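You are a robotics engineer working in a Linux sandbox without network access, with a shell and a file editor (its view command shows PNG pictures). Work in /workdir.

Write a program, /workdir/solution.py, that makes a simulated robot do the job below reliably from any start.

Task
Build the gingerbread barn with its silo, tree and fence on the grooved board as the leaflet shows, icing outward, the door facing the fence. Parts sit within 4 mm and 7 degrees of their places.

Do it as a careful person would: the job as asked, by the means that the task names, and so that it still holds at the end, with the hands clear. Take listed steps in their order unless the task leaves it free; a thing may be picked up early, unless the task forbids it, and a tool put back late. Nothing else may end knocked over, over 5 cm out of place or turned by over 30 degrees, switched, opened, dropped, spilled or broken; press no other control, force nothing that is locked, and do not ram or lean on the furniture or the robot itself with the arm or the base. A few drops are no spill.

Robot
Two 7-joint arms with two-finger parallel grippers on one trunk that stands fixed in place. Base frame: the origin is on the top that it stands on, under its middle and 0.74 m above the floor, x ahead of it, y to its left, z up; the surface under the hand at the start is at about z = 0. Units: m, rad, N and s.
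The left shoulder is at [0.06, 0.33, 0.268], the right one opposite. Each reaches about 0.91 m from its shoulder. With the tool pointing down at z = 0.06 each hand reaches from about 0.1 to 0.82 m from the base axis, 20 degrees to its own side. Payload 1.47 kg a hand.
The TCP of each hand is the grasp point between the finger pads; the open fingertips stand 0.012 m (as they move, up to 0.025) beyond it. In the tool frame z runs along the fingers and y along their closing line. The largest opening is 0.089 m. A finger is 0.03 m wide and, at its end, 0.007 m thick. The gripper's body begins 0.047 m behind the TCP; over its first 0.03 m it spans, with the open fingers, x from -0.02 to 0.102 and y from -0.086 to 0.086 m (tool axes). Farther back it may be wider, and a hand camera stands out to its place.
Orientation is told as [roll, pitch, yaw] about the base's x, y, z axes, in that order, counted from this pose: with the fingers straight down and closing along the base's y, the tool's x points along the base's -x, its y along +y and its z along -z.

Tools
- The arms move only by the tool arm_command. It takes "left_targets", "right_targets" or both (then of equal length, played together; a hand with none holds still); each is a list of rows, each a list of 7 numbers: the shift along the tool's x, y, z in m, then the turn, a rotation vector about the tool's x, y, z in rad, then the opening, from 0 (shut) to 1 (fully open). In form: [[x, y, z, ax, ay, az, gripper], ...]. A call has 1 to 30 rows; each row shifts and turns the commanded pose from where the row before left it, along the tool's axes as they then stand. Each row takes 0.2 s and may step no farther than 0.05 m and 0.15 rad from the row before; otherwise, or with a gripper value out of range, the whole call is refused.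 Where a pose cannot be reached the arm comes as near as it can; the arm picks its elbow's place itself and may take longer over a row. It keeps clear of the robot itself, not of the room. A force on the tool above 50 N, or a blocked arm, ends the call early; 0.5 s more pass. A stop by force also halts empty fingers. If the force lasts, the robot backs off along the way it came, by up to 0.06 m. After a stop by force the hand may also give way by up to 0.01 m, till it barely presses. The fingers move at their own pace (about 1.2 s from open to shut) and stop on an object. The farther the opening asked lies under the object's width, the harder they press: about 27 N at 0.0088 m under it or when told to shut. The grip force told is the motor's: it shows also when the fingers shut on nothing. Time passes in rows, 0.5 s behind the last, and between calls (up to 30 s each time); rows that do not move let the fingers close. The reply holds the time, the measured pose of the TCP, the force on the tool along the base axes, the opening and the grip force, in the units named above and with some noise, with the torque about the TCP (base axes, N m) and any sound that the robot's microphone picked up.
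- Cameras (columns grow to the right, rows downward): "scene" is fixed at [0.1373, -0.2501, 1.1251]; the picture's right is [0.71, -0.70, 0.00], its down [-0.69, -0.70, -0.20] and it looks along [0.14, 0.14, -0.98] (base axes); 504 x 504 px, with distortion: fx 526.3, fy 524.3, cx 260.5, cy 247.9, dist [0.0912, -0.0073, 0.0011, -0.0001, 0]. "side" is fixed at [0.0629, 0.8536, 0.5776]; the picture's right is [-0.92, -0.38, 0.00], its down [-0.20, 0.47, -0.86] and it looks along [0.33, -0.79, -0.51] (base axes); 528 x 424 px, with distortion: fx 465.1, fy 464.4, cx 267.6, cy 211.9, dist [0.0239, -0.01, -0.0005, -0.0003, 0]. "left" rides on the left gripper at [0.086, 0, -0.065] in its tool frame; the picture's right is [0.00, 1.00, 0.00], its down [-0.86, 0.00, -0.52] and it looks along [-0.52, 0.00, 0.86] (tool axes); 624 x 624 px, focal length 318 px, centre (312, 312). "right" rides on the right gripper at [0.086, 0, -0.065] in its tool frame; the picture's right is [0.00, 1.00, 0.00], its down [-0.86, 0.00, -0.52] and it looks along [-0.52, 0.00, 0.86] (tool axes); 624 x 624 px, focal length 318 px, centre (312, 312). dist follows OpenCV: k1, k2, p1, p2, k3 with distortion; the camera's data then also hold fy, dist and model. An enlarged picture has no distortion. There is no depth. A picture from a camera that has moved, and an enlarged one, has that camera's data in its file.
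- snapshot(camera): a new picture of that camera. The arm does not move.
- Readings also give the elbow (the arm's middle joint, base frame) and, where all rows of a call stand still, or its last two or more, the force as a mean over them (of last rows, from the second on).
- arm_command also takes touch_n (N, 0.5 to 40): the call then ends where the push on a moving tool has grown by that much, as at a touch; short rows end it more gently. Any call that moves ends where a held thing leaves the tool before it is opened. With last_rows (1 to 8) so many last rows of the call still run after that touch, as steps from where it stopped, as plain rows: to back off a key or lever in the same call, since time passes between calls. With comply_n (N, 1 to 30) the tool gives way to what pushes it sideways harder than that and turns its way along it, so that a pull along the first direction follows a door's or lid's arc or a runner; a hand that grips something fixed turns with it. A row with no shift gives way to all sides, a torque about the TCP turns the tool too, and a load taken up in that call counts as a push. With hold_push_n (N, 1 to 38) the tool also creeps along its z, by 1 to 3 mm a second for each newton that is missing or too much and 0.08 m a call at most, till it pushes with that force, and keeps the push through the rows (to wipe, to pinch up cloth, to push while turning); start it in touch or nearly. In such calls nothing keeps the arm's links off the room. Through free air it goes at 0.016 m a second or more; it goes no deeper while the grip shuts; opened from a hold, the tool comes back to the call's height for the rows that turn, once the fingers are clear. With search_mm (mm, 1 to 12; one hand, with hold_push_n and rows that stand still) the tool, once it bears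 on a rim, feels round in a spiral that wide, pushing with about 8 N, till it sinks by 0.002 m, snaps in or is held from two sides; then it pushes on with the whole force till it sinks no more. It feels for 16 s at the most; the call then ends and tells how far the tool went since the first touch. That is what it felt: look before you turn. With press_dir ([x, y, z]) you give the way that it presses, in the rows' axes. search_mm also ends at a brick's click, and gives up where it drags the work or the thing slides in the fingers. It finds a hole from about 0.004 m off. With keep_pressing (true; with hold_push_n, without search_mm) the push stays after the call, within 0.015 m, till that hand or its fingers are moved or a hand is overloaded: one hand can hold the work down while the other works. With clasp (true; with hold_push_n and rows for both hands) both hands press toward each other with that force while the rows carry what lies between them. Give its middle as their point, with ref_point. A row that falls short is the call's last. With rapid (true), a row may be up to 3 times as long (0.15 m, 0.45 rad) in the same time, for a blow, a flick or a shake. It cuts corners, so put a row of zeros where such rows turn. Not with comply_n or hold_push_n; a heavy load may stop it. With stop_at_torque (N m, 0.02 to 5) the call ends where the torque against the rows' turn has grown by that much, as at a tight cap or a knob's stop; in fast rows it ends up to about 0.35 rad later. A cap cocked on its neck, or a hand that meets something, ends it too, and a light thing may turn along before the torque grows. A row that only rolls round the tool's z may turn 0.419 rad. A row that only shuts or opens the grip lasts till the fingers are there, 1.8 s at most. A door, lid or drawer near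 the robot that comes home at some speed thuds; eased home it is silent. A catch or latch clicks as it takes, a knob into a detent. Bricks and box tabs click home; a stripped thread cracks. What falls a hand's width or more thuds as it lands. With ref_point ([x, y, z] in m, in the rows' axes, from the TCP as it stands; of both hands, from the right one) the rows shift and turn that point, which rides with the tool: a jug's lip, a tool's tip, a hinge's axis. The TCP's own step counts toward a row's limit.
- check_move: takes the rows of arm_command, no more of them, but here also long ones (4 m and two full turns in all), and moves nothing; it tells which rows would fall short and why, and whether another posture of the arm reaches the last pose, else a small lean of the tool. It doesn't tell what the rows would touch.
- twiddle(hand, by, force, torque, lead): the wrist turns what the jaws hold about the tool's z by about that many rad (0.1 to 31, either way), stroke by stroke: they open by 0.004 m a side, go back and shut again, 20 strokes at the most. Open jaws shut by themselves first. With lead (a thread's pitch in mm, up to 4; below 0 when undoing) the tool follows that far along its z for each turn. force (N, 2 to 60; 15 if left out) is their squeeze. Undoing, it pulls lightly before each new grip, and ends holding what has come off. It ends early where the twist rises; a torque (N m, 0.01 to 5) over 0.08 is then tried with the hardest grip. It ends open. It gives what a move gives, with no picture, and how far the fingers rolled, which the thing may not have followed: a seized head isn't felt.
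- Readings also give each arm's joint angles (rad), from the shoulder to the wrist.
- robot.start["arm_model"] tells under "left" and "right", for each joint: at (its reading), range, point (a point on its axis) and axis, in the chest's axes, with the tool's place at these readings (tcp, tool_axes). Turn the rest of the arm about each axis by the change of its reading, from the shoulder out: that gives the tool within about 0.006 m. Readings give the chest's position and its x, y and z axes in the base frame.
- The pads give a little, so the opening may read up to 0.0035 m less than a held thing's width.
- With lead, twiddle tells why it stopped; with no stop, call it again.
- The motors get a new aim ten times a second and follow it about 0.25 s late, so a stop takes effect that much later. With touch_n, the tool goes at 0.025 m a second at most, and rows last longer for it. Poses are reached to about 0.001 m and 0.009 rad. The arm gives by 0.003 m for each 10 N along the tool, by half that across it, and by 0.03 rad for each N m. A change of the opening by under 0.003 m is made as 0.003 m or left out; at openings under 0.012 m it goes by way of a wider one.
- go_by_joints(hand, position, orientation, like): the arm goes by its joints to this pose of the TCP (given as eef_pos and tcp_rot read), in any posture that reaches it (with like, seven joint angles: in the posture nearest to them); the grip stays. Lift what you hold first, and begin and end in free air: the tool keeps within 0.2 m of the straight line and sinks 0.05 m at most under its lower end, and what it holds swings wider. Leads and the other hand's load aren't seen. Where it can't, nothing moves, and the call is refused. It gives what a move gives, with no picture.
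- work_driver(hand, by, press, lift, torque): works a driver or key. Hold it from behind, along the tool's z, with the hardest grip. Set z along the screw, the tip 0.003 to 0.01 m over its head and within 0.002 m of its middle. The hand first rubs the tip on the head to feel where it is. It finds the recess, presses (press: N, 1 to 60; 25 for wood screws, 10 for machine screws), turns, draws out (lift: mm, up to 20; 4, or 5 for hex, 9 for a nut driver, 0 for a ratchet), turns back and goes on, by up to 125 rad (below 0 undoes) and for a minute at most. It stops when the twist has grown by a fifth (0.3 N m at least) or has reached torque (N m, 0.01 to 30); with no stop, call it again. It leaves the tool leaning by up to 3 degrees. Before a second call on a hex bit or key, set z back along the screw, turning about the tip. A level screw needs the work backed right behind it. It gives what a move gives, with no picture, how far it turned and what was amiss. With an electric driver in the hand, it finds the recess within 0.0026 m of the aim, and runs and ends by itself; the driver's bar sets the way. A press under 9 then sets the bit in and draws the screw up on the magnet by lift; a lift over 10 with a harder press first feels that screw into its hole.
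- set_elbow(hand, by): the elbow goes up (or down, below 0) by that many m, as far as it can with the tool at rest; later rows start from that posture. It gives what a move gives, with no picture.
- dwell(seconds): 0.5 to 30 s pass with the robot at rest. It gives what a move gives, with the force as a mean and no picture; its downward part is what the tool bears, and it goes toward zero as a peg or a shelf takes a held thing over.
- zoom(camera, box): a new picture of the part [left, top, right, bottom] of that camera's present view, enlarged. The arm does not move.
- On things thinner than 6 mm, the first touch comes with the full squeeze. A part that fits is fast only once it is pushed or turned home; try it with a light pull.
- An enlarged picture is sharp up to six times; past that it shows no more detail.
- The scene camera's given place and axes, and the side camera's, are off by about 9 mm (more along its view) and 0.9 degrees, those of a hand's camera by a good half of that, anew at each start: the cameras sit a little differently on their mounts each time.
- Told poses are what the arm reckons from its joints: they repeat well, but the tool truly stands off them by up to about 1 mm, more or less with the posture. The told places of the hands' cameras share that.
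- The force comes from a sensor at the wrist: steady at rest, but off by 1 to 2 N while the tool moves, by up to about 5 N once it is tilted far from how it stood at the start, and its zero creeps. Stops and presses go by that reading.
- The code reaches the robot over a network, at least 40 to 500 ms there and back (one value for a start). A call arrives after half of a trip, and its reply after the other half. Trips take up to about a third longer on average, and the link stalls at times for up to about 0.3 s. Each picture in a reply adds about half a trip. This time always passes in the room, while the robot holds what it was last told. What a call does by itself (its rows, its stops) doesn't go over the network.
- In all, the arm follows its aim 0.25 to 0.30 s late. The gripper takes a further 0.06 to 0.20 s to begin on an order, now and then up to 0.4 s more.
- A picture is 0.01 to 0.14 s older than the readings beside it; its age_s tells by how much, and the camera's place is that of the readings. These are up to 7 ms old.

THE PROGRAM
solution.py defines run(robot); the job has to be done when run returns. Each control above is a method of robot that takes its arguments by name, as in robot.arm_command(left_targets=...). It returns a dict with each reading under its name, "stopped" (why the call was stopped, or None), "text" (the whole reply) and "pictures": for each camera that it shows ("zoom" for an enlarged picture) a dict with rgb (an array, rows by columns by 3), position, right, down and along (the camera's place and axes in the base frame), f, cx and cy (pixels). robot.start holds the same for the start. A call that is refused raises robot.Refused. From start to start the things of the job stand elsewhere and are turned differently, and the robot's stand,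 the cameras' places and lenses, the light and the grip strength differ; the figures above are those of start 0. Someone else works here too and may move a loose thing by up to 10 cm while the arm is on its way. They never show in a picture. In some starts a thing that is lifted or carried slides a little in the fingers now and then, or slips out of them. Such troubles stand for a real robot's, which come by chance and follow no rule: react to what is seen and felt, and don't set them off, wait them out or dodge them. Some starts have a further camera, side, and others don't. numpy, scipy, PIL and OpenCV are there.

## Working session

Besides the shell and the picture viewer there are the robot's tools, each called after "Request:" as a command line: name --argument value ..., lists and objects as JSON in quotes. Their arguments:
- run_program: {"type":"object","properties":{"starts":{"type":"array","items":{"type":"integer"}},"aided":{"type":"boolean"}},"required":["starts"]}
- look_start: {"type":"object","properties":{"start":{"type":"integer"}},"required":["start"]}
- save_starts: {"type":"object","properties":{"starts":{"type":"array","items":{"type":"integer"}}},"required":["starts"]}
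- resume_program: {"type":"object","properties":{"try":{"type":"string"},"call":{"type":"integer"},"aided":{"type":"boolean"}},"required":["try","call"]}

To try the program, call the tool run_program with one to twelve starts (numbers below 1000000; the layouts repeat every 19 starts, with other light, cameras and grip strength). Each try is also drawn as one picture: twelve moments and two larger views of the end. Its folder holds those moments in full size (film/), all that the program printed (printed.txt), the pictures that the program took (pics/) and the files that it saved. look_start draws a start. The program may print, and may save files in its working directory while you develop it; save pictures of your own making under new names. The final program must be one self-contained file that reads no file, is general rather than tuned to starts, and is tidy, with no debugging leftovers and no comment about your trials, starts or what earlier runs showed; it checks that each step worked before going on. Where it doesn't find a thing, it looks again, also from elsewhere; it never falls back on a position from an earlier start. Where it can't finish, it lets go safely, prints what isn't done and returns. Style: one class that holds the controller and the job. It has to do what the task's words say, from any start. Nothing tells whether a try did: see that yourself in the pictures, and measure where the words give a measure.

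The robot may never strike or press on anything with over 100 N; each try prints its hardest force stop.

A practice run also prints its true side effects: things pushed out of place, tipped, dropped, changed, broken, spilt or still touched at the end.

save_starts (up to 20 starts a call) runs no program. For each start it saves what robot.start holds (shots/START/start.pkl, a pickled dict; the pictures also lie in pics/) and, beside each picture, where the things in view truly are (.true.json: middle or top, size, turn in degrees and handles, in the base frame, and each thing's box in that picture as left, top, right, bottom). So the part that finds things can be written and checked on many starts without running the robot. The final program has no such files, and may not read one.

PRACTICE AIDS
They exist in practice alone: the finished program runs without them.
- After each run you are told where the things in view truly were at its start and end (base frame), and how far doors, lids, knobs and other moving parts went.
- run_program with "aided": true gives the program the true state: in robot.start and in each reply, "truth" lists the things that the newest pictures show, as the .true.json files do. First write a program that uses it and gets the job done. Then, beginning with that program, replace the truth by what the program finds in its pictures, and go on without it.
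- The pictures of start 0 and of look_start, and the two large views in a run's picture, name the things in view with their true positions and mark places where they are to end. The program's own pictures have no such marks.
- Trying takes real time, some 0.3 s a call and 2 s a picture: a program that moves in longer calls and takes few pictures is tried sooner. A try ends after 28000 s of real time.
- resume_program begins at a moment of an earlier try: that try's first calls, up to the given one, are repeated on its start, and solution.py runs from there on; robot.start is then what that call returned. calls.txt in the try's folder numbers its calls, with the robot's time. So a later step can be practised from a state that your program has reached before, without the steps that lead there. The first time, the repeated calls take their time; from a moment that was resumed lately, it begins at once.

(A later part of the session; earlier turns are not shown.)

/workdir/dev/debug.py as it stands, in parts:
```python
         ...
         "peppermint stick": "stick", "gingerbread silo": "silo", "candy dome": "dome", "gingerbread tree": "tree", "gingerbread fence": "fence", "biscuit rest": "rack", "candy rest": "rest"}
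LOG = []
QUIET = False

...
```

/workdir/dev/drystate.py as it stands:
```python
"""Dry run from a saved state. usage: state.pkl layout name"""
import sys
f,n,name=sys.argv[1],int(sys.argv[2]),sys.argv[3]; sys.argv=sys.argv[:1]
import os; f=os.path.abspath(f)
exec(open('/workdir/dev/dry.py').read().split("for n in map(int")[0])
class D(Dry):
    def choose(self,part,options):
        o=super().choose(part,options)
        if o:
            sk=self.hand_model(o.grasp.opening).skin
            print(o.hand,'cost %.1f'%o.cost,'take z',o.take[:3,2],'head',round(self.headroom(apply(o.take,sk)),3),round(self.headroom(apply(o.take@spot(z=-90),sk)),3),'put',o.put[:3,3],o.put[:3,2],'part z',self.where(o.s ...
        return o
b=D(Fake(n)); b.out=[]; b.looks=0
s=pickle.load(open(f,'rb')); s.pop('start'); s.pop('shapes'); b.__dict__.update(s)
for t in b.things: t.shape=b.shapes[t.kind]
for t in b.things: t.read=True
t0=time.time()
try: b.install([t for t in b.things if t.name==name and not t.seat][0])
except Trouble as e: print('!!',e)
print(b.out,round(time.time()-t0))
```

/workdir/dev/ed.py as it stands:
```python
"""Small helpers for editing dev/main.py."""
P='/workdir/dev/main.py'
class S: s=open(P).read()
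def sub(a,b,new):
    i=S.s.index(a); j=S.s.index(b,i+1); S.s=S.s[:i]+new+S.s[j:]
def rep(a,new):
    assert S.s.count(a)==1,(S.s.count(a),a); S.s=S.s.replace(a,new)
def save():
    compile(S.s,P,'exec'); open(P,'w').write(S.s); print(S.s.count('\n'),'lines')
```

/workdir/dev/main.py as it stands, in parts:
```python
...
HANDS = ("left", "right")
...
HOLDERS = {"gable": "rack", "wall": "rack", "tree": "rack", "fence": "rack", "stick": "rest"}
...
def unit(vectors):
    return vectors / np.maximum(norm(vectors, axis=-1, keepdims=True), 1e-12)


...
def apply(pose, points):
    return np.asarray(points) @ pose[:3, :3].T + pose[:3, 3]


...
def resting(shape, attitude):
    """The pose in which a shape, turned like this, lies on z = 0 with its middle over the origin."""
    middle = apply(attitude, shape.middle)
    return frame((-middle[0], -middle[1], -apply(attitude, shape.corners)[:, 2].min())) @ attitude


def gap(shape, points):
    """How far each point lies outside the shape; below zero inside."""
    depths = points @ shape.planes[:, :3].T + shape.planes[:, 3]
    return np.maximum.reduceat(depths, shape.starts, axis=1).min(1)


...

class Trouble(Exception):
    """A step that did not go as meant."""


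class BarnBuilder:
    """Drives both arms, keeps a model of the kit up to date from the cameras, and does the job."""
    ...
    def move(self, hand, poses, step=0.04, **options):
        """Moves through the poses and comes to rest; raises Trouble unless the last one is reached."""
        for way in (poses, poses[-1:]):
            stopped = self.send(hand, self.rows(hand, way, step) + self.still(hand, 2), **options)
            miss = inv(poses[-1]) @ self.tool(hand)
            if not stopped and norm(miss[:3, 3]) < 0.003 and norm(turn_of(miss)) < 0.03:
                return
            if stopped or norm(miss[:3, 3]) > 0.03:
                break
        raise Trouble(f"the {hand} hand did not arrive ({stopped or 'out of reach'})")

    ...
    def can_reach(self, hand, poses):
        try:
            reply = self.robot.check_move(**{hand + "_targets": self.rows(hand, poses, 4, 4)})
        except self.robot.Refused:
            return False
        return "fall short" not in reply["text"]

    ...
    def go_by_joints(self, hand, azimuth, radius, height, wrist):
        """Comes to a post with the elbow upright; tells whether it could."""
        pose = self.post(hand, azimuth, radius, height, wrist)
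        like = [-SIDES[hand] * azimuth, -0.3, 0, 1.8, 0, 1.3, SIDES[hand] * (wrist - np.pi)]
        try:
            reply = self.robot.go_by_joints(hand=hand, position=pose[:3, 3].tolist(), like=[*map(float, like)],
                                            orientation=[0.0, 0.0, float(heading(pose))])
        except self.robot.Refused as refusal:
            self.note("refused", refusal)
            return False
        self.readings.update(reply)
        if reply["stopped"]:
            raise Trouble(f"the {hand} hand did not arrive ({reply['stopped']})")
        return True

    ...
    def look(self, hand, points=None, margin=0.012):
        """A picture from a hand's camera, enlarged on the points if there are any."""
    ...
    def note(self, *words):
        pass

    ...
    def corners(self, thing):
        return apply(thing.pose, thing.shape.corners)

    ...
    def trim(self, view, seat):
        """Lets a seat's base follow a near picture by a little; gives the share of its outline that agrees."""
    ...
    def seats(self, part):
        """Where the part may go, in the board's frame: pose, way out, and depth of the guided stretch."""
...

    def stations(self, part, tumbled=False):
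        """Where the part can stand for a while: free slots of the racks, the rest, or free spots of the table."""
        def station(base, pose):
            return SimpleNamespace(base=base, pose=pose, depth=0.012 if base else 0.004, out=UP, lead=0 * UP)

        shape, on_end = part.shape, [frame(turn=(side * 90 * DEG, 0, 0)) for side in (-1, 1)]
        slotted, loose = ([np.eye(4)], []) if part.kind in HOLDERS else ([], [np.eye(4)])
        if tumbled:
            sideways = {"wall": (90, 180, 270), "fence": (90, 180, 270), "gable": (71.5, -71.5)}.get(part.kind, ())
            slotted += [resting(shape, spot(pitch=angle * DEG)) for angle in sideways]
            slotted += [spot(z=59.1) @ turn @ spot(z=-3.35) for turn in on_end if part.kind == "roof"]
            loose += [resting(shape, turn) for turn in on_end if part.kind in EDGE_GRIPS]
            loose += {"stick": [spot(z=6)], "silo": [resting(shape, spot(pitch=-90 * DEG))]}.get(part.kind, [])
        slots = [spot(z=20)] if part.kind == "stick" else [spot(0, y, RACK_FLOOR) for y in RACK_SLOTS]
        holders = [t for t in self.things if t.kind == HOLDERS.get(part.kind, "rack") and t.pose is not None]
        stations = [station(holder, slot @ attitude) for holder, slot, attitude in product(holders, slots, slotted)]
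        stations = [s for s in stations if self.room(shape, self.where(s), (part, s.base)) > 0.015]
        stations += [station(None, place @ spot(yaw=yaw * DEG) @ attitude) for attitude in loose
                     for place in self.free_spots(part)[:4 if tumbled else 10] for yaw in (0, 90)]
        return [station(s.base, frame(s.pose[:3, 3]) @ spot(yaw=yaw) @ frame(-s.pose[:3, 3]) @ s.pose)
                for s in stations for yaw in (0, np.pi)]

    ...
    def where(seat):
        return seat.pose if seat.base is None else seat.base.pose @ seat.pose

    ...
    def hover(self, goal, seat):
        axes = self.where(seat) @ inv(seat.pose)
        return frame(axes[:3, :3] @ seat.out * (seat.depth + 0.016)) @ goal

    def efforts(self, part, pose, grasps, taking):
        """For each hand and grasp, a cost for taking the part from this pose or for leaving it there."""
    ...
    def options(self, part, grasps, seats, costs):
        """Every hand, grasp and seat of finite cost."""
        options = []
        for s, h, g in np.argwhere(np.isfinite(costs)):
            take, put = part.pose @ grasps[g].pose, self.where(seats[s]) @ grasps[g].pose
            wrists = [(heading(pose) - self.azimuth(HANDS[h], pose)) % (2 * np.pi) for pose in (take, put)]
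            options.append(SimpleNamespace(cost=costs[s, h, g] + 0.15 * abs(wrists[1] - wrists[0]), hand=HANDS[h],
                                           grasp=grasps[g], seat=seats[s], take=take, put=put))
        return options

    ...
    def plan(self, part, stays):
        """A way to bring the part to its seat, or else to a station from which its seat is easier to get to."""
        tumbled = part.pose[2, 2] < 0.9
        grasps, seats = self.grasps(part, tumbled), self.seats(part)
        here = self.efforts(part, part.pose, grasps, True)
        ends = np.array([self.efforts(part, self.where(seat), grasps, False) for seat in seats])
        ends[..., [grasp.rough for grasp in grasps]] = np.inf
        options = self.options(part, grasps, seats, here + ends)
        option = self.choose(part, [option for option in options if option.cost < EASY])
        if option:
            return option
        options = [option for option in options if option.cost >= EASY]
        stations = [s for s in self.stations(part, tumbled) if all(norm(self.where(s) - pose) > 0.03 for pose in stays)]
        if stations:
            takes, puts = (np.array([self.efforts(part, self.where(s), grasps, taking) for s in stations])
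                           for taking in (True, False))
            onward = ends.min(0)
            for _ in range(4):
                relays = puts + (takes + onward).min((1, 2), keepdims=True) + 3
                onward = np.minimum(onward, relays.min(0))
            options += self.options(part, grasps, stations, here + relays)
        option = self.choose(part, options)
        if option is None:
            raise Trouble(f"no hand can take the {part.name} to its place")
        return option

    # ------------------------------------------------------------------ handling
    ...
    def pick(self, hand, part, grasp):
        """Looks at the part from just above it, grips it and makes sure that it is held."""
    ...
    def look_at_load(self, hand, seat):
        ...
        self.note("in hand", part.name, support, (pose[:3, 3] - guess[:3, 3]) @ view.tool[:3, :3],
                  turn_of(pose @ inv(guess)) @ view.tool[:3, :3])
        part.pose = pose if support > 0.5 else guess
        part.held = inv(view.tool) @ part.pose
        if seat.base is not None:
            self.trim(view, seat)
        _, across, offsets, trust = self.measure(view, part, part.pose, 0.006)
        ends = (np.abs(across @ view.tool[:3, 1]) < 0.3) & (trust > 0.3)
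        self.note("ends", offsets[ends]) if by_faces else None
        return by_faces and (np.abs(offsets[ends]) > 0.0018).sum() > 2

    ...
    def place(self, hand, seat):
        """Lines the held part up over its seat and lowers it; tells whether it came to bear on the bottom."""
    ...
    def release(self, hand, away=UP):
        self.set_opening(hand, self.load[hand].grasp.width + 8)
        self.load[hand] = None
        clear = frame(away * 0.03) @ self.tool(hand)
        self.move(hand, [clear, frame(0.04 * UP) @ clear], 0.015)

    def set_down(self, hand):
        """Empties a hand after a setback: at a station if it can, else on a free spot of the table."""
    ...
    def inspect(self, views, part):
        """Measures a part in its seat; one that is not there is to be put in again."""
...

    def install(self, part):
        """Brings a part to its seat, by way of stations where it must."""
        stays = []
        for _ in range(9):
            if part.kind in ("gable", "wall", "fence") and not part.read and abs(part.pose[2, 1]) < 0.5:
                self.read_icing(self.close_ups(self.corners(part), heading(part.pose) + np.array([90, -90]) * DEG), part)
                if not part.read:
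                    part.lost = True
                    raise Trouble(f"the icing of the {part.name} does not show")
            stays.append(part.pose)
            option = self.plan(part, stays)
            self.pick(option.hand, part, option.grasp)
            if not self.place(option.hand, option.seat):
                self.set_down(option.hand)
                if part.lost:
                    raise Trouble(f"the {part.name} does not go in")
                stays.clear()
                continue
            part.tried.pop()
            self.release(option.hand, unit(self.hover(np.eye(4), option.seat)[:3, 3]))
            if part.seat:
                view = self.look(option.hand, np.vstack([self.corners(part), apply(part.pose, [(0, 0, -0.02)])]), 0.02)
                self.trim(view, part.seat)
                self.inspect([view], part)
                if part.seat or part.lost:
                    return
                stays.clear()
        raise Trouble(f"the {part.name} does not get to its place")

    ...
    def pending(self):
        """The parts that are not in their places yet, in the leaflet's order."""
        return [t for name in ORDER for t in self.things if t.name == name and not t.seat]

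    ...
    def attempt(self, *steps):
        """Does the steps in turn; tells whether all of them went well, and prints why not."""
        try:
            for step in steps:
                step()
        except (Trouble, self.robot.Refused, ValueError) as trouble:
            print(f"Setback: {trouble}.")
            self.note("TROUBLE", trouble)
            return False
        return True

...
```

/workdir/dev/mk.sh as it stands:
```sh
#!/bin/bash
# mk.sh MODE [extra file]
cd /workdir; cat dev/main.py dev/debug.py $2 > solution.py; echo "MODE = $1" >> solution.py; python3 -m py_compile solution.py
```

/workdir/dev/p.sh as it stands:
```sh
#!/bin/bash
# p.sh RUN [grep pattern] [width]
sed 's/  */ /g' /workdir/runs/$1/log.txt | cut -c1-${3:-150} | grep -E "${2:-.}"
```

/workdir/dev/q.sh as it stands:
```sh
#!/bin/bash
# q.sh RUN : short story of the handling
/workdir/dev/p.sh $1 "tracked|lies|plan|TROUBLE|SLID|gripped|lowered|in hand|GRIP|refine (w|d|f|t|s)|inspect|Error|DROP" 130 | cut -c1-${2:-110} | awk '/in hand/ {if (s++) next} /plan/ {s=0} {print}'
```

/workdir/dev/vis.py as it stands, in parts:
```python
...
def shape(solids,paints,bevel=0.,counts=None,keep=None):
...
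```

View /tmp/m.png

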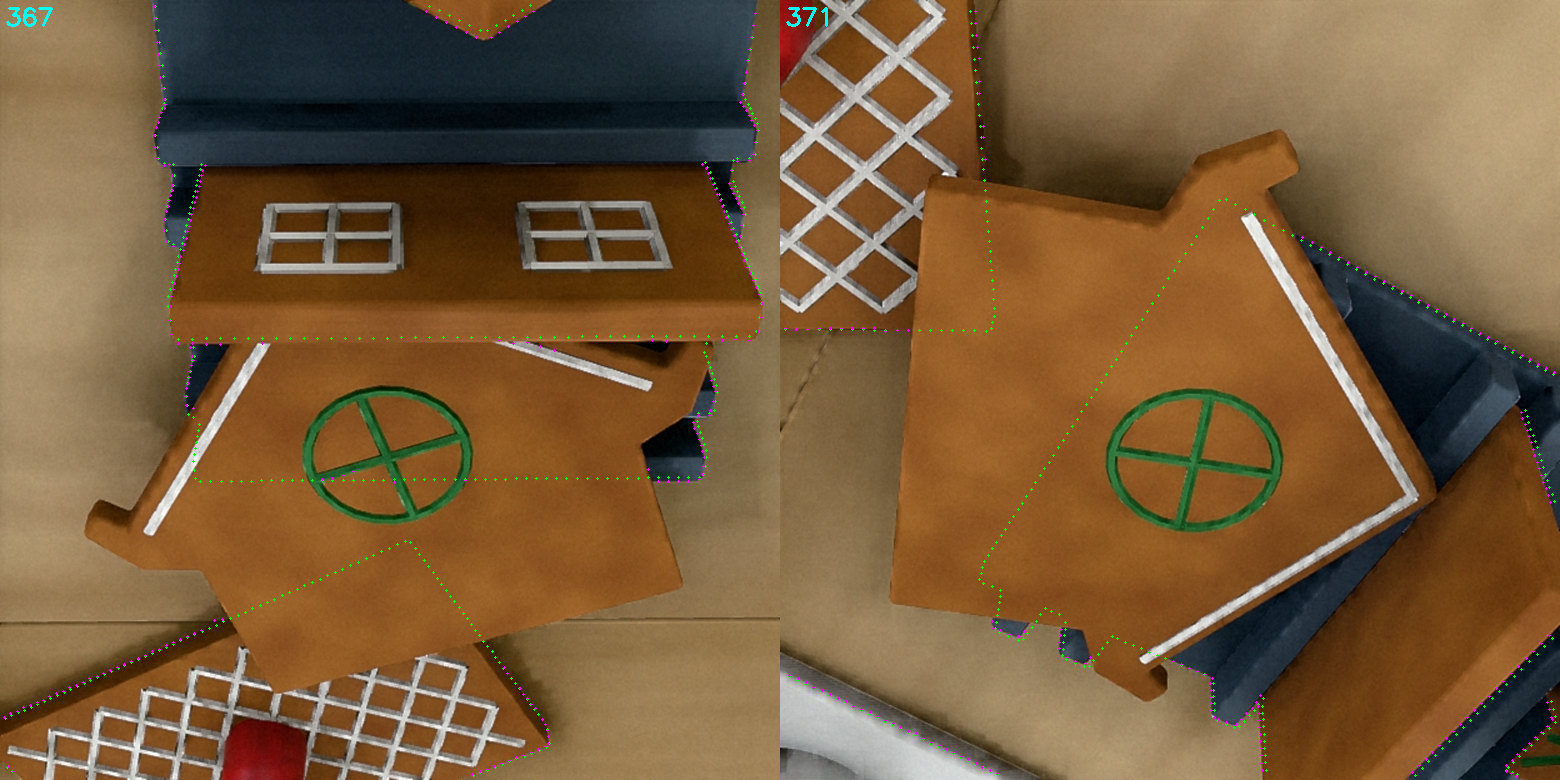

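```bash
cd /workdir; python3 - <<'E'
import sys; sys.path.insert(0,'dev')
from ed import *
rep("""        option = self.choose(part, options)
        if option is None:
            raise Trouble(f"no hand can take the {part.name} to its place")
        return option
""","""        return self.choose(part, options)

    def plan_clearing(self, part):
        \"\"\"A way to set aside one of the loose parts next to a part that no hand can get at, or None.\"\"\"
        def distance(other):
            return gap(other.shape, apply(inv(other.pose) @ part.pose, part.shape.skin)).min()

        near = [t for t in self.pending() if t is not part and t.pose is not None and distance(t) < 0.07]
        for other in sorted(near, key=distance):
            grasps = self.grasps(other, False)
            stations = [s for s in self.stations(other, on_table=True)
                        if norm((self.where(s) - part.pose)[:2, 3]) > 0.17]
            costs = [self.efforts(other, self.where(s), grasps, False) + 5 * (s.base is None) for s in stations]
            option = stations and self.choose(other, self.options(other, grasps, stations,
                                                                  self.efforts(other, other.pose, grasps, True) + costs))
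            if option:
                return option
        return None
""")
rep("""hand=HANDS[h],
                                           grasp=grasps[g], seat=seats[s], take=take, put=put))""","""part=part,
                                           hand=HANDS[h], grasp=grasps[g], seat=seats[s], take=take, put=put))""")
rep("def stations(self, part, tumbled=False):","def stations(self, part, tumbled=False, on_table=False):")
rep("""        slotted, loose = ([np.eye(4)], []) if part.kind in HOLDERS else ([], [np.eye(4)])
""","""        slotted = [np.eye(4)] * (part.kind in HOLDERS)
        loose = [resting(shape, np.eye(4))] * (on_table or not slotted)
""")
sub("            option = self.plan(part, stays)\n","        raise Trouble(f\"the {part.name} does not get to its place\")","""            option = self.plan(part, stays) or self.plan_clearing(part)
            if option is None:
                raise Trouble(f"no hand can take the {part.name} to its place")
            if not self.carry(option):
                stays.clear()
            elif part.seat:
                view = self.look(option.hand, np.vstack([self.corners(part), apply(part.pose, [(0, 0, -0.02)])]), 0.02)
                self.trim(view, part.seat)
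                self.inspect([view], part)
                if part.seat or part.lost:
                    return
                stays.clear()
""")
rep('''    def install(self, part):
''','''    def carry(self, option):
        """Takes a part to the seat or station planned, else to some other station; tells whether it got there."""
        hand, part = option.hand, option.part
        self.pick(hand, part, option.grasp)
        if self.place(hand, option.seat):
            part.tried.pop()
            self.release(hand, unit(self.hover(np.eye(4), option.seat)[:3, 3]))
            return True
        self.set_down(hand)
        if part.lost:
            raise Trouble(f"the {part.name} does not go in")
        return False

    def install(self, part):
''')
save()
E
python3 dev/drystate.py runs/043_start5/state0371_window_gable.pkl 5 "window gable"; grep -n "def refine" -A22 dev/main.py | head -8; grep -n "def seek" -A9 dev/main.py
```

```text
1582 lines
left cost 6.2 take z [ 0.  0. -1.] head 1.0 1.0 put [0.28 0.6  0.06] [ 0.  0. -1.] part z [0. 0. 1.]
right cost 11.9 take z [ 0.44 -0.23 -0.87] head 1.0 1.0 put [ 0.33 -0.01  0.09] [ 0.87 -0.21 -0.45] part z [-0.    0.95  0.32]
left cost 2.7 take z [ 0.   -0.59 -0.8 ] head 1.0 1.0 put [0.41 0.14 0.09] [-0.06 -0.57 -0.82] part z [-0.01 -0.    1.  ]
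['wall:l/6.2@20', 'wind:r/11.9', 'wind:l/2.7'] 5
908:    def refine(self, views, thing, reach=0.006):
909-        """Fits a thing near where it is thought to be; keeps the pose if the outline agrees."""
910-        start, lean, give = thing.pose, 0.002, 1e-4
911-        standing = start[2, 2] > 0.995 and abs(start[2, 3]) < 0.003
912-        if standing:
913-            start = spot(*start[:2, 3] / MM, 0, heading(start))
914-        elif thing.kind in PLATES and abs(start[2, 1]) < 0.2:
915-            lean, give = 0.02, 0.1
1481:    def seek(self, views, thing):
1482-        """Looks for a thing whose place is not known; a part that has come to lie in a seat is left there."""
1483-        thing.read, thing.name = False, thing.kind
1484-        if not thing.lost and self.find(views, thing) or thing.kind in ORDER and self.track_down(views, thing):
1485-            thing.lost = False
1486-            if thing is self.next_part():
1487-                thing.seat = next((seat for seat in self.seats(thing) if self.sits(thing, seat)), None)
1488-                thing.base = self.board if thing.seat else thing.base
1489-
1490-    def survey(self):
```

```bash
cd /workdir; cat > /tmp/x.py <<'E'
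RESUME="/workdir/runs/043_start5/state0371_window_gable.pkl"
SETBACKS=2
class R(Resumed):
    def pending(self): return [t for t in super().pending() if t.kind in ("gable","wall")]
E
dev/mk.sh R /tmp/x.py
```

```text
(no output)
```

Request:
resume_program --try "043_start5" --call 371

```text
start 5: the program ran to its end; ended at 1197 s after 266 calls; force stops 0; side effects: none; picture: runs/045_start5/film.png
truly, at the start (base frame, m): grooved cake board middle [0.338, 0.101, 0.01], turned -97.0 degrees; door gable middle [0.477, 0.331, 0.055], turned -88.0 degrees; window gable middle [0.352, -0.115, 0.055], turned -90.0 degrees; gingerbread wall middle [0.425, 0.329, 0.034], turned -88.0 degrees; gingerbread roof middle [0.257, 0.437, 0.012], turned 54.0 degrees; gingerbread wall middle [0.3, -0.115, 0.034], turned -90.0 degrees; gingerbread roof middle [0.45, -0.157, 0.012], turned -151.0 degrees; peppermint stick middle [0.376, 0.483, 0.02], turned 179.0 degrees; gingerbread silo middle [0.286, -0.335, 0.043], turned 111.0 degrees; candy dome middle [0.179, -0.029, 0.015], turned 73.0 degrees; gingerbread tree middle [0.248, -0.115, 0.044], turned -90.0 degrees; gingerbread fence middle [0.373, 0.328, 0.025], turned -88.0 degrees; biscuit rest middle [0.425, 0.329, 0.009], turned -88.0 degrees; biscuit rest middle [0.3, -0.115, 0.009], turned -90.0 degrees; candy rest middle [0.376, 0.483, 0.01], turned -91.0 degrees; gingerbread leaflet middle [0.639, 0.054, 0.133], turned -89.0 degrees
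truly, at the end (base frame, m): grooved cake board middle [0.339, 0.101, 0.01], turned -97.0 degrees; door gable middle [0.32, 0.142, 0.057], turned -97.0 degrees; window gable middle [0.414, 0.131, 0.057], turned 83.0 degrees; gingerbread wall middle [0.372, 0.178, 0.036], turned 173.0 degrees; gingerbread roof middle [0.257, 0.437, 0.012], turned 54.0 degrees; gingerbread wall middle [0.362, 0.095, 0.036], turned -6.0 degrees; gingerbread roof middle [0.45, -0.157, 0.012], turned -151.0 degrees; peppermint stick middle [0.376, 0.483, 0.02], turned 179.0 degrees; gingerbread silo middle [0.286, -0.335, 0.043], turned 111.0 degrees; candy dome middle [0.179, -0.029, 0.015], turned 73.0 degrees; gingerbread tree middle [0.248, -0.115, 0.044], turned -90.0 degrees; gingerbread fence middle [0.373, 0.328, 0.025], turned -88.0 degrees
Setback: the window gable is not where it was.
The barn is built.
seated 4 hops 6 slides []
```

```bash
cd /workdir; dev/q.sh 045_start5 100 | head -34
```

```text
[8 t=740.6] plan wall left 0 6.2 20
[15 t=749.8] refine wall 0.9914 [ 1.29 -0.22 0.44] [ 0.4 -5.82 0.34]
[19 t=756.4] gripped wall 6.8 7.4
[24 t=766.2] in hand wall 0.878 [ 0. -0.68 -0. ] [ 0.8 -0. 4.28]
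[27 t=773.6] lowered wall 0 True 0.1936 [0. 0. 0.] [-0.14 -0.03 0.19]
[37 t=793.9] plan window gable right 0 11.92 0
[40 t=798.5] refine window gable 1 [-0.32 -0.06 0.05] [-0.26 -0.05 -2.05]
[44 t=804.9] gripped window gable 74.8 15.9
[50 t=814.5] in hand window gable 0.8855 [-0.26 0.09 1.28] [ 6.81 0.67 26.85]
[53 t=823.7] lowered window gable 0 True 3.108 [-0. 0. 0.] [ 3.26 -0.89 0.06]
[64 t=845.3] plan window gable left 0 2.651 0
[71 t=855.3] refine window gable 0.4221 [-1.53 -4.49 -0.22] [ -0.4 -10.15 -12.69]
[71 t=855.3] TROUBLE the window gable is not where it was
[120 t=947.8] tracked gable 3 [0.94, 0.4, 0.4, 0.23, 0.4, 0.31, 0.24, 0.36] [350.27 -45.94 64.75]
[120 t=947.8] lies window gable [349.93 -31.58 61.87] [890.39 -3.35 455.18]
[127 t=964.8] plan window gable left 0 2.311 0
[134 t=973.6] refine window gable 0.9941 [-0.3 0.43 0.47] [ 0.61 -7.05 5.39]
[138 t=980.6] gripped window gable 6.4 23.9
[142 t=985.4] gripped window gable 6.4 6.2
[148 t=996.8] in hand window gable 0.975 [ 0. -0.78 -0. ] [ 1.39 -0. 3.23]
[151 t=1006.5] lowered window gable 0 True 0.1985 [0. 0. 0.] [-0.03 0.03 0.2 ]
[155 t=1011.1] inspect window gable 0.9888 [ 0.4 0.21 -0.17] [3.67 0.82 2.67]
[159 t=1017.6] plan door gable left 0 0.07132 0
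[166 t=1027.0] refine door gable 1 [ 0.04 -0.37 0.16] [-0.53 2.5 -0.28]
[170 t=1035.0] gripped door gable 5.6 24.3
[174 t=1039.7] gripped door gable 6 5.1
[179 t=1045.5] in hand door gable 0.9691 [ 0. -0.74 -0. ] [ 3.41 -0. 2.22]
[182 t=1054.8] lowered door gable 0 True 0.3912 [0. 0. 0.] [-0.07 -0.05 0.39]
[186 t=1059.0] inspect door gable 1 [-0.81 -0.28 -0.06] [-5.34 -1.33 0.62]
[191 t=1066.7] plan wall left 0 0.2854 0
[198 t=1076.1] refine wall 0.9932 [-0.28 -0.68 0.86] [-4.04 0.05 8.81]
[202 t=1083.5] gripped wall 5.6 24.3
[206 t=1088.2] gripped wall 6 5.4
[211 t=1095.1] in hand wall 0.8155 [ 0. -0.65 -0. ] [1.44 0. 3.59]
```

```bash
cd /workdir; python3 - <<'E'
import sys; sys.path.insert(0,'dev')
from ed import *
rep('''class Trouble(Exception):
    """A step that did not go as meant."""


''','')
S.s=S.s.replace("Trouble(","RuntimeError(").replace("raises Trouble unless","raises an error unless").replace("except (Trouble, self.robot.Refused, ValueError)","except (RuntimeError, ValueError, IndexError, self.robot.Refused)")
rep('''        self.note("ends", offsets[ends]) if by_faces else None
''','')
rep('''        except self.robot.Refused as refusal:
            self.note("refused", refusal)
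''','''        except self.robot.Refused:
            self.note("refused")
''')
save()
s=open('dev/debug.py').read()
if 'Trouble =' not in s: open('dev/debug.py','w').write(s.replace("LOG = []","LOG = []\nTrouble = RuntimeError"))
E
cat > dev/clean.py <<'E'
"""Writes solution.py from dev/main.py without the notes."""
import ast,re
src=open('/workdir/dev/main.py').read(); lines=src.split('\n'); drop=set()
for node in ast.walk(ast.parse(src)):
    if isinstance(node,ast.Expr) and isinstance(node.value,ast.Call) and ast.unparse(node.value.func)=='self.note': drop|=set(range(node.lineno,node.end_lineno+1))
    if isinstance(node,ast.FunctionDef) and node.name=='note': drop|=set(range(node.lineno,node.end_lineno+2))
out='\n'.join(l for i,l in enumerate(lines,1) if i not in drop)
compile(out,'solution.py','exec'); assert 'note' not in out
open('/workdir/solution.py','w').write(out)
print(out.count('\n'),'lines;',sum(len(l)>120 for l in out.split('\n')),'over 120')
E
python3 dev/clean.py; python3 -m pyflakes solution.py 2>&1 | head; dev/mk.sh Debug
```

```text
1577 lines
1554 lines; 18 over 120
python3.13: No module named pyflakes
```

Request:
run_program --starts '[59,52,54,43,44,45,46,47]'

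```text
start 59: the program ran to its end; ended at 2922 s after 1561 calls; force stops 0; side effects: none; picture: runs/046_start59/film.png
truly, at the start (base frame, m): grooved cake board middle [0.228, -0.262, 0.01], turned 92.0 degrees; door gable middle [0.35, -0.072, 0.055], turned -87.0 degrees; window gable middle [0.275, -0.496, 0.055], turned -79.0 degrees; gingerbread wall middle [0.298, -0.075, 0.034], turned -87.0 degrees; gingerbread roof middle [0.428, 0.073, 0.012], turned -89.0 degrees; gingerbread wall middle [0.224, -0.506, 0.034], turned -79.0 degrees; gingerbread roof middle [-0.007, -0.501, 0.012], turned -162.0 degrees; peppermint stick middle [0.241, 0.062, 0.02], turned -177.0 degrees; gingerbread silo middle [-0.036, -0.274, 0.043], turned -50.0 degrees; candy dome middle [0.231, -0.684, 0.015], turned 15.0 degrees; gingerbread tree middle [0.172, -0.516, 0.044], turned -79.0 degrees; gingerbread fence middle [0.246, -0.077, 0.025], turned -87.0 degrees; gingerbread leaflet middle [0.508, -0.23, 0.133], turned -91.0 degrees; biscuit rest middle [0.298, -0.075, 0.009], turned -87.0 degrees; candy rest middle [0.241, 0.062, 0.01], turned -87.0 degrees; biscuit rest middle [0.224, -0.506, 0.009], turned -79.0 degrees
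truly, at the end (base frame, m): grooved cake board middle [0.228, -0.262, 0.01], turned 92.0 degrees; door gable middle [0.253, -0.299, 0.057], turned 92.0 degrees; window gable middle [0.159, -0.302, 0.057], turned -88.0 degrees; gingerbread wall middle [0.205, -0.26, 0.036], turned -178.0 degrees; gingerbread roof middle [0.205, -0.265, 0.092], turned -88.0 degrees; gingerbread wall middle [0.208, -0.343, 0.036], turned 2.0 degrees; gingerbread roof middle [0.207, -0.336, 0.092], turned -88.0 degrees; peppermint stick middle [0.242, 0.062, 0.02], turned 4.0 degrees; gingerbread silo middle [-0.036, -0.274, 0.043], turned -50.0 degrees; candy dome middle [0.231, -0.684, 0.015], turned 15.0 degrees; gingerbread tree middle [0.172, -0.516, 0.044], turned -79.0 degrees; gingerbread fence middle [0.349, -0.071, 0.025], turned -87.0 degrees
Setback: no hand can take the stick to its place.
Setback: no hand can take the stick to its place.
Setback: no hand can take the stick to its place.
Setback: no hand can take the stick to its place.
Setback: no hand can take the stick to its place.
Setback: no hand can take the stick to its place.
Setback: no hand can take the stick to its place.
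Setback: no hand can take the stick to its place.
Setback: no hand can take the stick to its place.
Setback: no hand can take the stick to its place.
Not done: stick, silo, dome, fence, tree.
seated 6 hops 31 slides [('roof', '7')]

start 52: the program ran to its end; ended at 962 s after 540 calls; force stops 0; side effects: none; picture: runs/046_start52/film.png
truly, at the start (base frame, m): grooved cake board middle [0.252, 0.194, 0.01], turned 165.0 degrees; door gable middle [0.305, 0.414, 0.055], turned -76.0 degrees; window gable middle [0.312, -0.039, 0.055], turned -96.0 degrees; gingerbread wall middle [0.254, 0.402, 0.034], turned -76.0 degrees; gingerbread roof middle [0.144, 0.567, 0.012], turned 165.0 degrees; gingerbread wall middle [0.26, -0.034, 0.034], turned -96.0 degrees; gingerbread roof middle [0.05, -0.199, 0.012], turned -47.0 degrees; peppermint stick middle [0.308, 0.608, 0.02], turned -149.0 degrees; gingerbread silo middle [0.303, -0.185, 0.043], turned 7.0 degrees; candy dome middle [0.416, 0.002, 0.015], turned 24.0 degrees; gingerbread tree middle [0.208, -0.028, 0.044], turned -96.0 degrees; gingerbread fence middle [0.204, 0.389, 0.025], turned -76.0 degrees; biscuit rest middle [0.254, 0.402, 0.009], turned -76.0 degrees; candy rest middle [0.308, 0.608, 0.01], turned -59.0 degrees; gingerbread leaflet middle [0.554, 0.271, 0.133], turned -96.0 degrees; biscuit rest middle [0.26, -0.034, 0.009], turned -96.0 degrees
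truly, at the end (base frame, m): grooved cake board middle [0.252, 0.194, 0.01], turned 165.0 degrees; door gable middle [0.294, 0.207, 0.057], turned 165.0 degrees; window gable middle [0.269, 0.115, 0.057], turned -15.0 degrees; gingerbread wall middle [0.322, 0.151, 0.036], turned 75.0 degrees; gingerbread roof middle [0.316, 0.152, 0.092], turned -16.0 degrees; gingerbread wall middle [0.242, 0.172, 0.036], turned -105.0 degrees; gingerbread roof middle [0.247, 0.17, 0.092], turned 164.0 degrees; peppermint stick middle [0.282, 0.161, 0.113], turned 164.0 degrees; gingerbread silo middle [0.168, 0.169, 0.051], turned 53.0 degrees; candy dome middle [0.169, 0.17, 0.102], turned 62.0 degrees; gingerbread tree middle [0.189, 0.253, 0.046], turned 165.0 degrees; gingerbread fence middle [0.308, 0.253, 0.027], turned -15.0 degrees
The barn is built.
seated 11 hops 14 slides [('stick', '3'), ('window', '10')]

start 54: the program ran to its end; ended at 948 s after 527 calls; force stops 0; side effects: none; picture: runs/046_start54/film.png
truly, at the start (base frame, m): grooved cake board middle [0.253, 0.035, 0.01], turned 163.0 degrees; door gable middle [0.427, 0.249, 0.055], turned -83.0 degrees; window gable middle [0.357, -0.171, 0.055], turned -90.0 degrees; gingerbread wall middle [0.375, 0.243, 0.034], turned -83.0 degrees; gingerbread roof middle [0.255, 0.418, 0.012], turned 25.0 degrees; gingerbread wall middle [0.305, -0.171, 0.034], turned -90.0 degrees; gingerbread roof middle [0.292, -0.439, 0.012], turned 174.0 degrees; peppermint stick middle [0.377, 0.447, 0.02], turned -178.0 degrees; gingerbread silo middle [0.267, -0.266, 0.043], turned -97.0 degrees; candy dome middle [0.444, -0.136, 0.015], turned 47.0 degrees; gingerbread tree middle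 [0.253, -0.171, 0.044], turned -90.0 degrees; gingerbread fence middle [0.324, 0.237, 0.025], turned -83.0 degrees; gingerbread leaflet middle [0.62, 0.127, 0.133], turned -85.0 degrees; biscuit rest middle [0.375, 0.243, 0.009], turned -83.0 degrees; biscuit rest middle [0.305, -0.171, 0.009], turned -90.0 degrees; mixing bowl middle [0.585, -0.45, 0.058], turned -90.0 degrees
truly, at the end (base frame, m): grooved cake board middle [0.253, 0.035, 0.01], turned 163.0 degrees; door gable middle [0.296, 0.047, 0.057], turned 163.0 degrees; window gable middle [0.269, -0.044, 0.057], turned -17.0 degrees; gingerbread wall middle [0.242, 0.013, 0.036], turned -107.0 degrees; gingerbread roof middle [0.248, 0.011, 0.092], turned -17.0 degrees; gingerbread wall middle [0.322, -0.011, 0.036], turned 73.0 degrees; gingerbread roof middle [0.316, -0.009, 0.092], turned -17.0 degrees; peppermint stick middle [0.282, 0.002, 0.113], turned -17.0 degrees; gingerbread silo middle [0.169, 0.013, 0.051], turned -49.0 degrees; candy dome middle [0.169, 0.012, 0.102], turned 89.0 degrees; gingerbread tree middle [0.192, 0.096, 0.046], turned 163.0 degrees; gingerbread fence middle [0.31, 0.093, 0.027], turned -17.0 degrees
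The barn is built.
seated 11 hops 17 slides []

start 43: the program ran to its end; ended at 1141 s after 604 calls; force stops 0; side effects: none; picture: runs/046_start43/film.png
truly, at the start (base frame, m): grooved cake board middle [0.338, 0.101, 0.01], turned -97.0 degrees; door gable middle [0.477, 0.331, 0.055], turned -88.0 degrees; window gable middle [0.352, -0.115, 0.055], turned -90.0 degrees; gingerbread wall middle [0.425, 0.329, 0.034], turned -88.0 degrees; gingerbread roof middle [0.257, 0.437, 0.012], turned 54.0 degrees; gingerbread wall middle [0.3, -0.115, 0.034], turned -90.0 degrees; gingerbread roof middle [0.45, -0.157, 0.012], turned -151.0 degrees; peppermint stick middle [0.376, 0.483, 0.02], turned 179.0 degrees; gingerbread silo middle [0.286, -0.335, 0.043], turned 111.0 degrees; candy dome middle [0.179, -0.029, 0.015], turned 73.0 degrees; gingerbread tree middle [0.248, -0.115, 0.044], turned -90.0 degrees; gingerbread fence middle [0.373, 0.328, 0.025], turned -88.0 degrees; biscuit rest middle [0.3, -0.115, 0.009], turned -90.0 degrees; biscuit rest middle [0.425, 0.329, 0.009], turned -88.0 degrees; gingerbread leaflet middle [0.639, 0.054, 0.133], turned -89.0 degrees; candy rest middle [0.376, 0.483, 0.01], turned -91.0 degrees
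truly, at the end (base frame, m): grooved cake board middle [0.338, 0.101, 0.01], turned -97.0 degrees; door gable middle [0.319, 0.142, 0.057], turned -97.0 degrees; window gable middle [0.414, 0.131, 0.057], turned 83.0 degrees; gingerbread wall middle [0.372, 0.177, 0.036], turned 173.0 degrees; gingerbread roof middle [0.371, 0.172, 0.092], turned -97.0 degrees; gingerbread wall middle [0.361, 0.096, 0.036], turned -7.0 degrees; gingerbread roof middle [0.362, 0.101, 0.092], turned -97.0 degrees; peppermint stick middle [0.365, 0.137, 0.113], turned 83.0 degrees; gingerbread silo middle [0.375, 0.023, 0.051], turned 168.0 degrees; candy dome middle [0.375, 0.023, 0.102], turned 114.0 degrees; gingerbread tree middle [0.29, 0.031, 0.046], turned -96.0 degrees; gingerbread fence middle [0.271, 0.147, 0.027], turned 83.0 degrees
Setback: the dome is not where it was.
The barn is built.
seated 11 hops 16 slides [('fence', '3'), ('roof', '6'), ('tree', '3'), ('wall', '6')]

start 44: the program ran to its end; ended at 1216 s after 605 calls; force stops 0; side effects: none; picture: runs/046_start44/film.png
truly, at the start (base frame, m): grooved cake board middle [0.231, 0.136, 0.01], turned 84.0 degrees; door gable middle [0.328, 0.377, 0.055], turned -74.0 degrees; window gable middle [0.405, -0.07, 0.055], turned -87.0 degrees; gingerbread wall middle [0.279, 0.362, 0.034], turned -74.0 degrees; gingerbread roof middle [0.441, 0.317, 0.012], turned -14.0 degrees; gingerbread wall middle [0.353, -0.072, 0.034], turned -87.0 degrees; gingerbread roof middle [0.177, -0.239, 0.012], turned 75.0 degrees; peppermint stick middle [0.326, 0.579, 0.02], turned 177.0 degrees; gingerbread silo middle [0.122, -0.126, 0.043], turned -9.0 degrees; candy dome middle [0.41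, -0.313, 0.015], turned -119.0 degrees; gingerbread tree middle [0.301, -0.075, 0.044], turned -87.0 degrees; gingerbread fence middle [0.229, 0.348, 0.025], turned -74.0 degrees; gingerbread leaflet middle [0.626, 0.125, 0.133], turned -88.0 degrees; biscuit rest middle [0.353, -0.072, 0.009], turned -87.0 degrees; mixing bowl middle [0.585, -0.35, 0.058], turned -90.0 degrees; biscuit rest middle [0.279, 0.362, 0.009], turned -74.0 degrees
truly, at the end (base frame, m): grooved cake board middle [0.231, 0.137, 0.01], turned 84.0 degrees; door gable middle [0.251, 0.097, 0.057], turned 84.0 degrees; window gable middle [0.157, 0.106, 0.057], turned -95.0 degrees; gingerbread wall middle [0.207, 0.143, 0.036], turned 175.0 degrees; gingerbread roof middle [0.208, 0.136, 0.092], turned -95.0 degrees; gingerbread wall middle [0.199, 0.059, 0.036], turned -6.0 degrees; gingerbread roof middle [0.2, 0.066, 0.092], turned 85.0 degrees; peppermint stick middle [0.202, 0.101, 0.113], turned 84.0 degrees; gingerbread silo middle [0.193, 0.214, 0.051], turned -71.0 degrees; candy dome middle [0.192, 0.215, 0.102], turned -90.0 degrees; gingerbread tree middle [0.278, 0.208, 0.046], turned -96.0 degrees; gingerbread fence middle [0.299, 0.092, 0.027], turned -96.0 degrees
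Setback: the right hand did not arrive (out of reach).
The barn is built.
seated 11 hops 18 slides [('door', '4'), ('wall', '5')]

start 45: the program ran to its end; ended at 1106 s after 610 calls; force stops 0; side effects: none; picture: runs/046_start45/film.png
truly, at the start (base frame, m): grooved cake board middle [0.249, 0.055, 0.01], turned 168.0 degrees; door gable middle [0.266, 0.289, 0.055], turned -69.0 degrees; window gable middle [0.37, -0.149, 0.055], turned -64.0 degrees; gingerbread wall middle [0.218, 0.271, 0.034], turned -69.0 degrees; gingerbread roof middle [0.278, 0.481, 0.012], turned -49.0 degrees; gingerbread wall middle [0.323, -0.171, 0.034], turned -64.0 degrees; gingerbread roof middle [0.214, -0.335, 0.012], turned -43.0 degrees; peppermint stick middle [0.403, 0.4, 0.02], turned 171.0 degrees; gingerbread silo middle [0.061, -0.171, 0.043], turned 149.0 degrees; candy dome middle [0.374, -0.299, 0.015], turned 4.0 degrees; gingerbread tree middle [0.276, -0.194, 0.044], turned -64.0 degrees; gingerbread fence middle [0.169, 0.253, 0.025], turned -69.0 degrees; gingerbread leaflet middle [0.628, 0.024, 0.133], turned -92.0 degrees; biscuit rest middle [0.323, -0.171, 0.009], turned -64.0 degrees; mixing bowl middle [0.585, -0.45, 0.058], turned -90.0 degrees; biscuit rest middle [0.218, 0.271, 0.009], turned -69.0 degrees
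truly, at the end (base frame, m): grooved cake board middle [0.249, 0.055, 0.01], turned 168.0 degrees; door gable middle [0.291, 0.07, 0.057], turned 168.0 degrees; window gable middle [0.271, -0.023, 0.057], turned -12.0 degrees; gingerbread wall middle [0.322, 0.015, 0.036], turned 78.0 degrees; gingerbread roof middle [0.247, 0.03, 0.092], turned 168.0 degrees; gingerbread wall middle [0.241, 0.032, 0.036], turned -102.0 degrees; gingerbread roof middle [0.316, 0.016, 0.092], turned 168.0 degrees; peppermint stick middle [0.281, 0.024, 0.113], turned -12.0 degrees; gingerbread silo middle [0.168, 0.025, 0.051], turned 145.0 degrees; candy dome middle [0.167, 0.024, 0.102], turned 81.0 degrees; gingerbread tree middle [0.183, 0.11, 0.046], turned -12.0 degrees; gingerbread fence middle [0.3, 0.117, 0.027], turned -12.0 degrees
Setback: the roof is not where it was.
The barn is built.
seated 11 hops 17 slides []

start 46: the program ran to its end; ended at 891 s after 524 calls; force stops 0; side effects: none; picture: runs/046_start46/film.png
truly, at the start (base frame, m): grooved cake board middle [0.349, 0.171, 0.01], turned -7.0 degrees; door gable middle [0.326, 0.388, 0.055], turned -115.0 degrees; window gable middle [0.364, -0.081, 0.055], turned -98.0 degrees; gingerbread wall middle [0.279, 0.41, 0.034], turned -115.0 degrees; gingerbread roof middle [0.262, 0.583, 0.012], turned 148.0 degrees; gingerbread wall middle [0.313, -0.074, 0.034], turned -98.0 degrees; gingerbread roof middle [0.162, -0.237, 0.012], turned -10.0 degrees; peppermint stick middle [0.406, 0.564, 0.02], turned -163.0 degrees; gingerbread silo middle [0.515, -0.119, 0.043], turned 21.0 degrees; candy dome middle [0.432, -0.05, 0.015], turned -125.0 degrees; gingerbread tree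 middle [0.261, -0.066, 0.044], turned -98.0 degrees; gingerbread fence middle [0.232, 0.432, 0.025], turned -115.0 degrees; biscuit rest middle [0.313, -0.074, 0.009], turned -98.0 degrees; gingerbread leaflet middle [0.63, 0.153, 0.133], turned -92.0 degrees; biscuit rest middle [0.279, 0.41, 0.009], turned -115.0 degrees; candy rest middle [0.406, 0.564, 0.01], turned -73.0 degrees
truly, at the end (base frame, m): grooved cake board middle [0.349, 0.171, 0.01], turned -7.0 degrees; door gable middle [0.309, 0.152, 0.057], turned -7.0 degrees; window gable middle [0.32, 0.246, 0.057], turned 174.0 degrees; gingerbread wall middle [0.355, 0.194, 0.036], turned 83.0 degrees; gingerbread roof middle [0.279, 0.203, 0.092], turned -7.0 degrees; gingerbread wall middle [0.273, 0.204, 0.036], turned -97.0 degrees; gingerbread roof middle [0.35, 0.195, 0.092], turned 173.0 degrees; peppermint stick middle [0.315, 0.199, 0.113], turned -7.0 degrees; gingerbread silo middle [0.428, 0.207, 0.051], turned 49.0 degrees; candy dome middle [0.428, 0.207, 0.102], turned -84.0 degrees; gingerbread tree middle [0.42, 0.122, 0.046], turned -7.0 degrees; gingerbread fence middle [0.303, 0.104, 0.027], turned 173.0 degrees
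The barn is built.
seated 11 hops 15 slides []

start 47: the program ran to its end; ended at 1180 s after 584 calls; force stops 0; side effects: none; picture: runs/046_start47/film.png
truly, at the start (base frame, m): grooved cake board middle [0.283, 0.128, 0.01], turned 10.0 degrees; door gable middle [0.271, 0.371, 0.055], turned -66.0 degrees; window gable middle [0.275, -0.067, 0.055], turned -86.0 degrees; gingerbread wall middle [0.223, 0.349, 0.034], turned -66.0 degrees; gingerbread roof middle [0.276, 0.597, 0.012], turned -73.0 degrees; gingerbread wall middle [0.223, -0.07, 0.034], turned -86.0 degrees; gingerbread roof middle [0.271, -0.294, 0.012], turned 117.0 degrees; peppermint stick middle [0.381, 0.439, 0.02], turned 157.0 degrees; gingerbread silo middle [0.5, -0.088, 0.043], turned 123.0 degrees; candy dome middle [0.506, -0.182, 0.015], turned 79.0 degrees; gingerbread tree middle [0.171, -0.074, 0.044], turned -86.0 degrees; gingerbread fence middle [0.176, 0.328, 0.025], turned -66.0 degrees; gingerbread leaflet middle [0.567, 0.247, 0.133], turned -94.0 degrees; biscuit rest middle [0.223, -0.07, 0.009], turned -86.0 degrees; candy rest middle [0.381, 0.439, 0.01], turned -113.0 degrees; biscuit rest middle [0.223, 0.349, 0.009], turned -66.0 degrees
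truly, at the end (base frame, m): grooved cake board middle [0.283, 0.128, 0.01], turned 10.0 degrees; door gable middle [0.25, 0.098, 0.057], turned 10.0 degrees; window gable middle [0.234, 0.192, 0.057], turned -170.0 degrees; gingerbread wall middle [0.283, 0.151, 0.036], turned 100.0 degrees; gingerbread roof middle [0.207, 0.139, 0.092], turned -170.0 degrees; gingerbread wall middle [0.201, 0.138, 0.036], turned -81.0 degrees; gingerbread roof middle [0.277, 0.151, 0.092], turned -170.0 degrees; peppermint stick middle [0.242, 0.145, 0.113], turned -170.0 degrees; gingerbread silo middle [0.349, 0.185, 0.051], turned 141.0 degrees; candy dome middle [0.349, 0.186, 0.102], turned 114.0 degrees; gingerbread tree middle [0.364, 0.101, 0.046], turned 10.0 degrees; gingerbread fence middle [0.258, 0.051, 0.027], turned -170.0 degrees
The barn is built.
seated 11 hops 14 slides []
```

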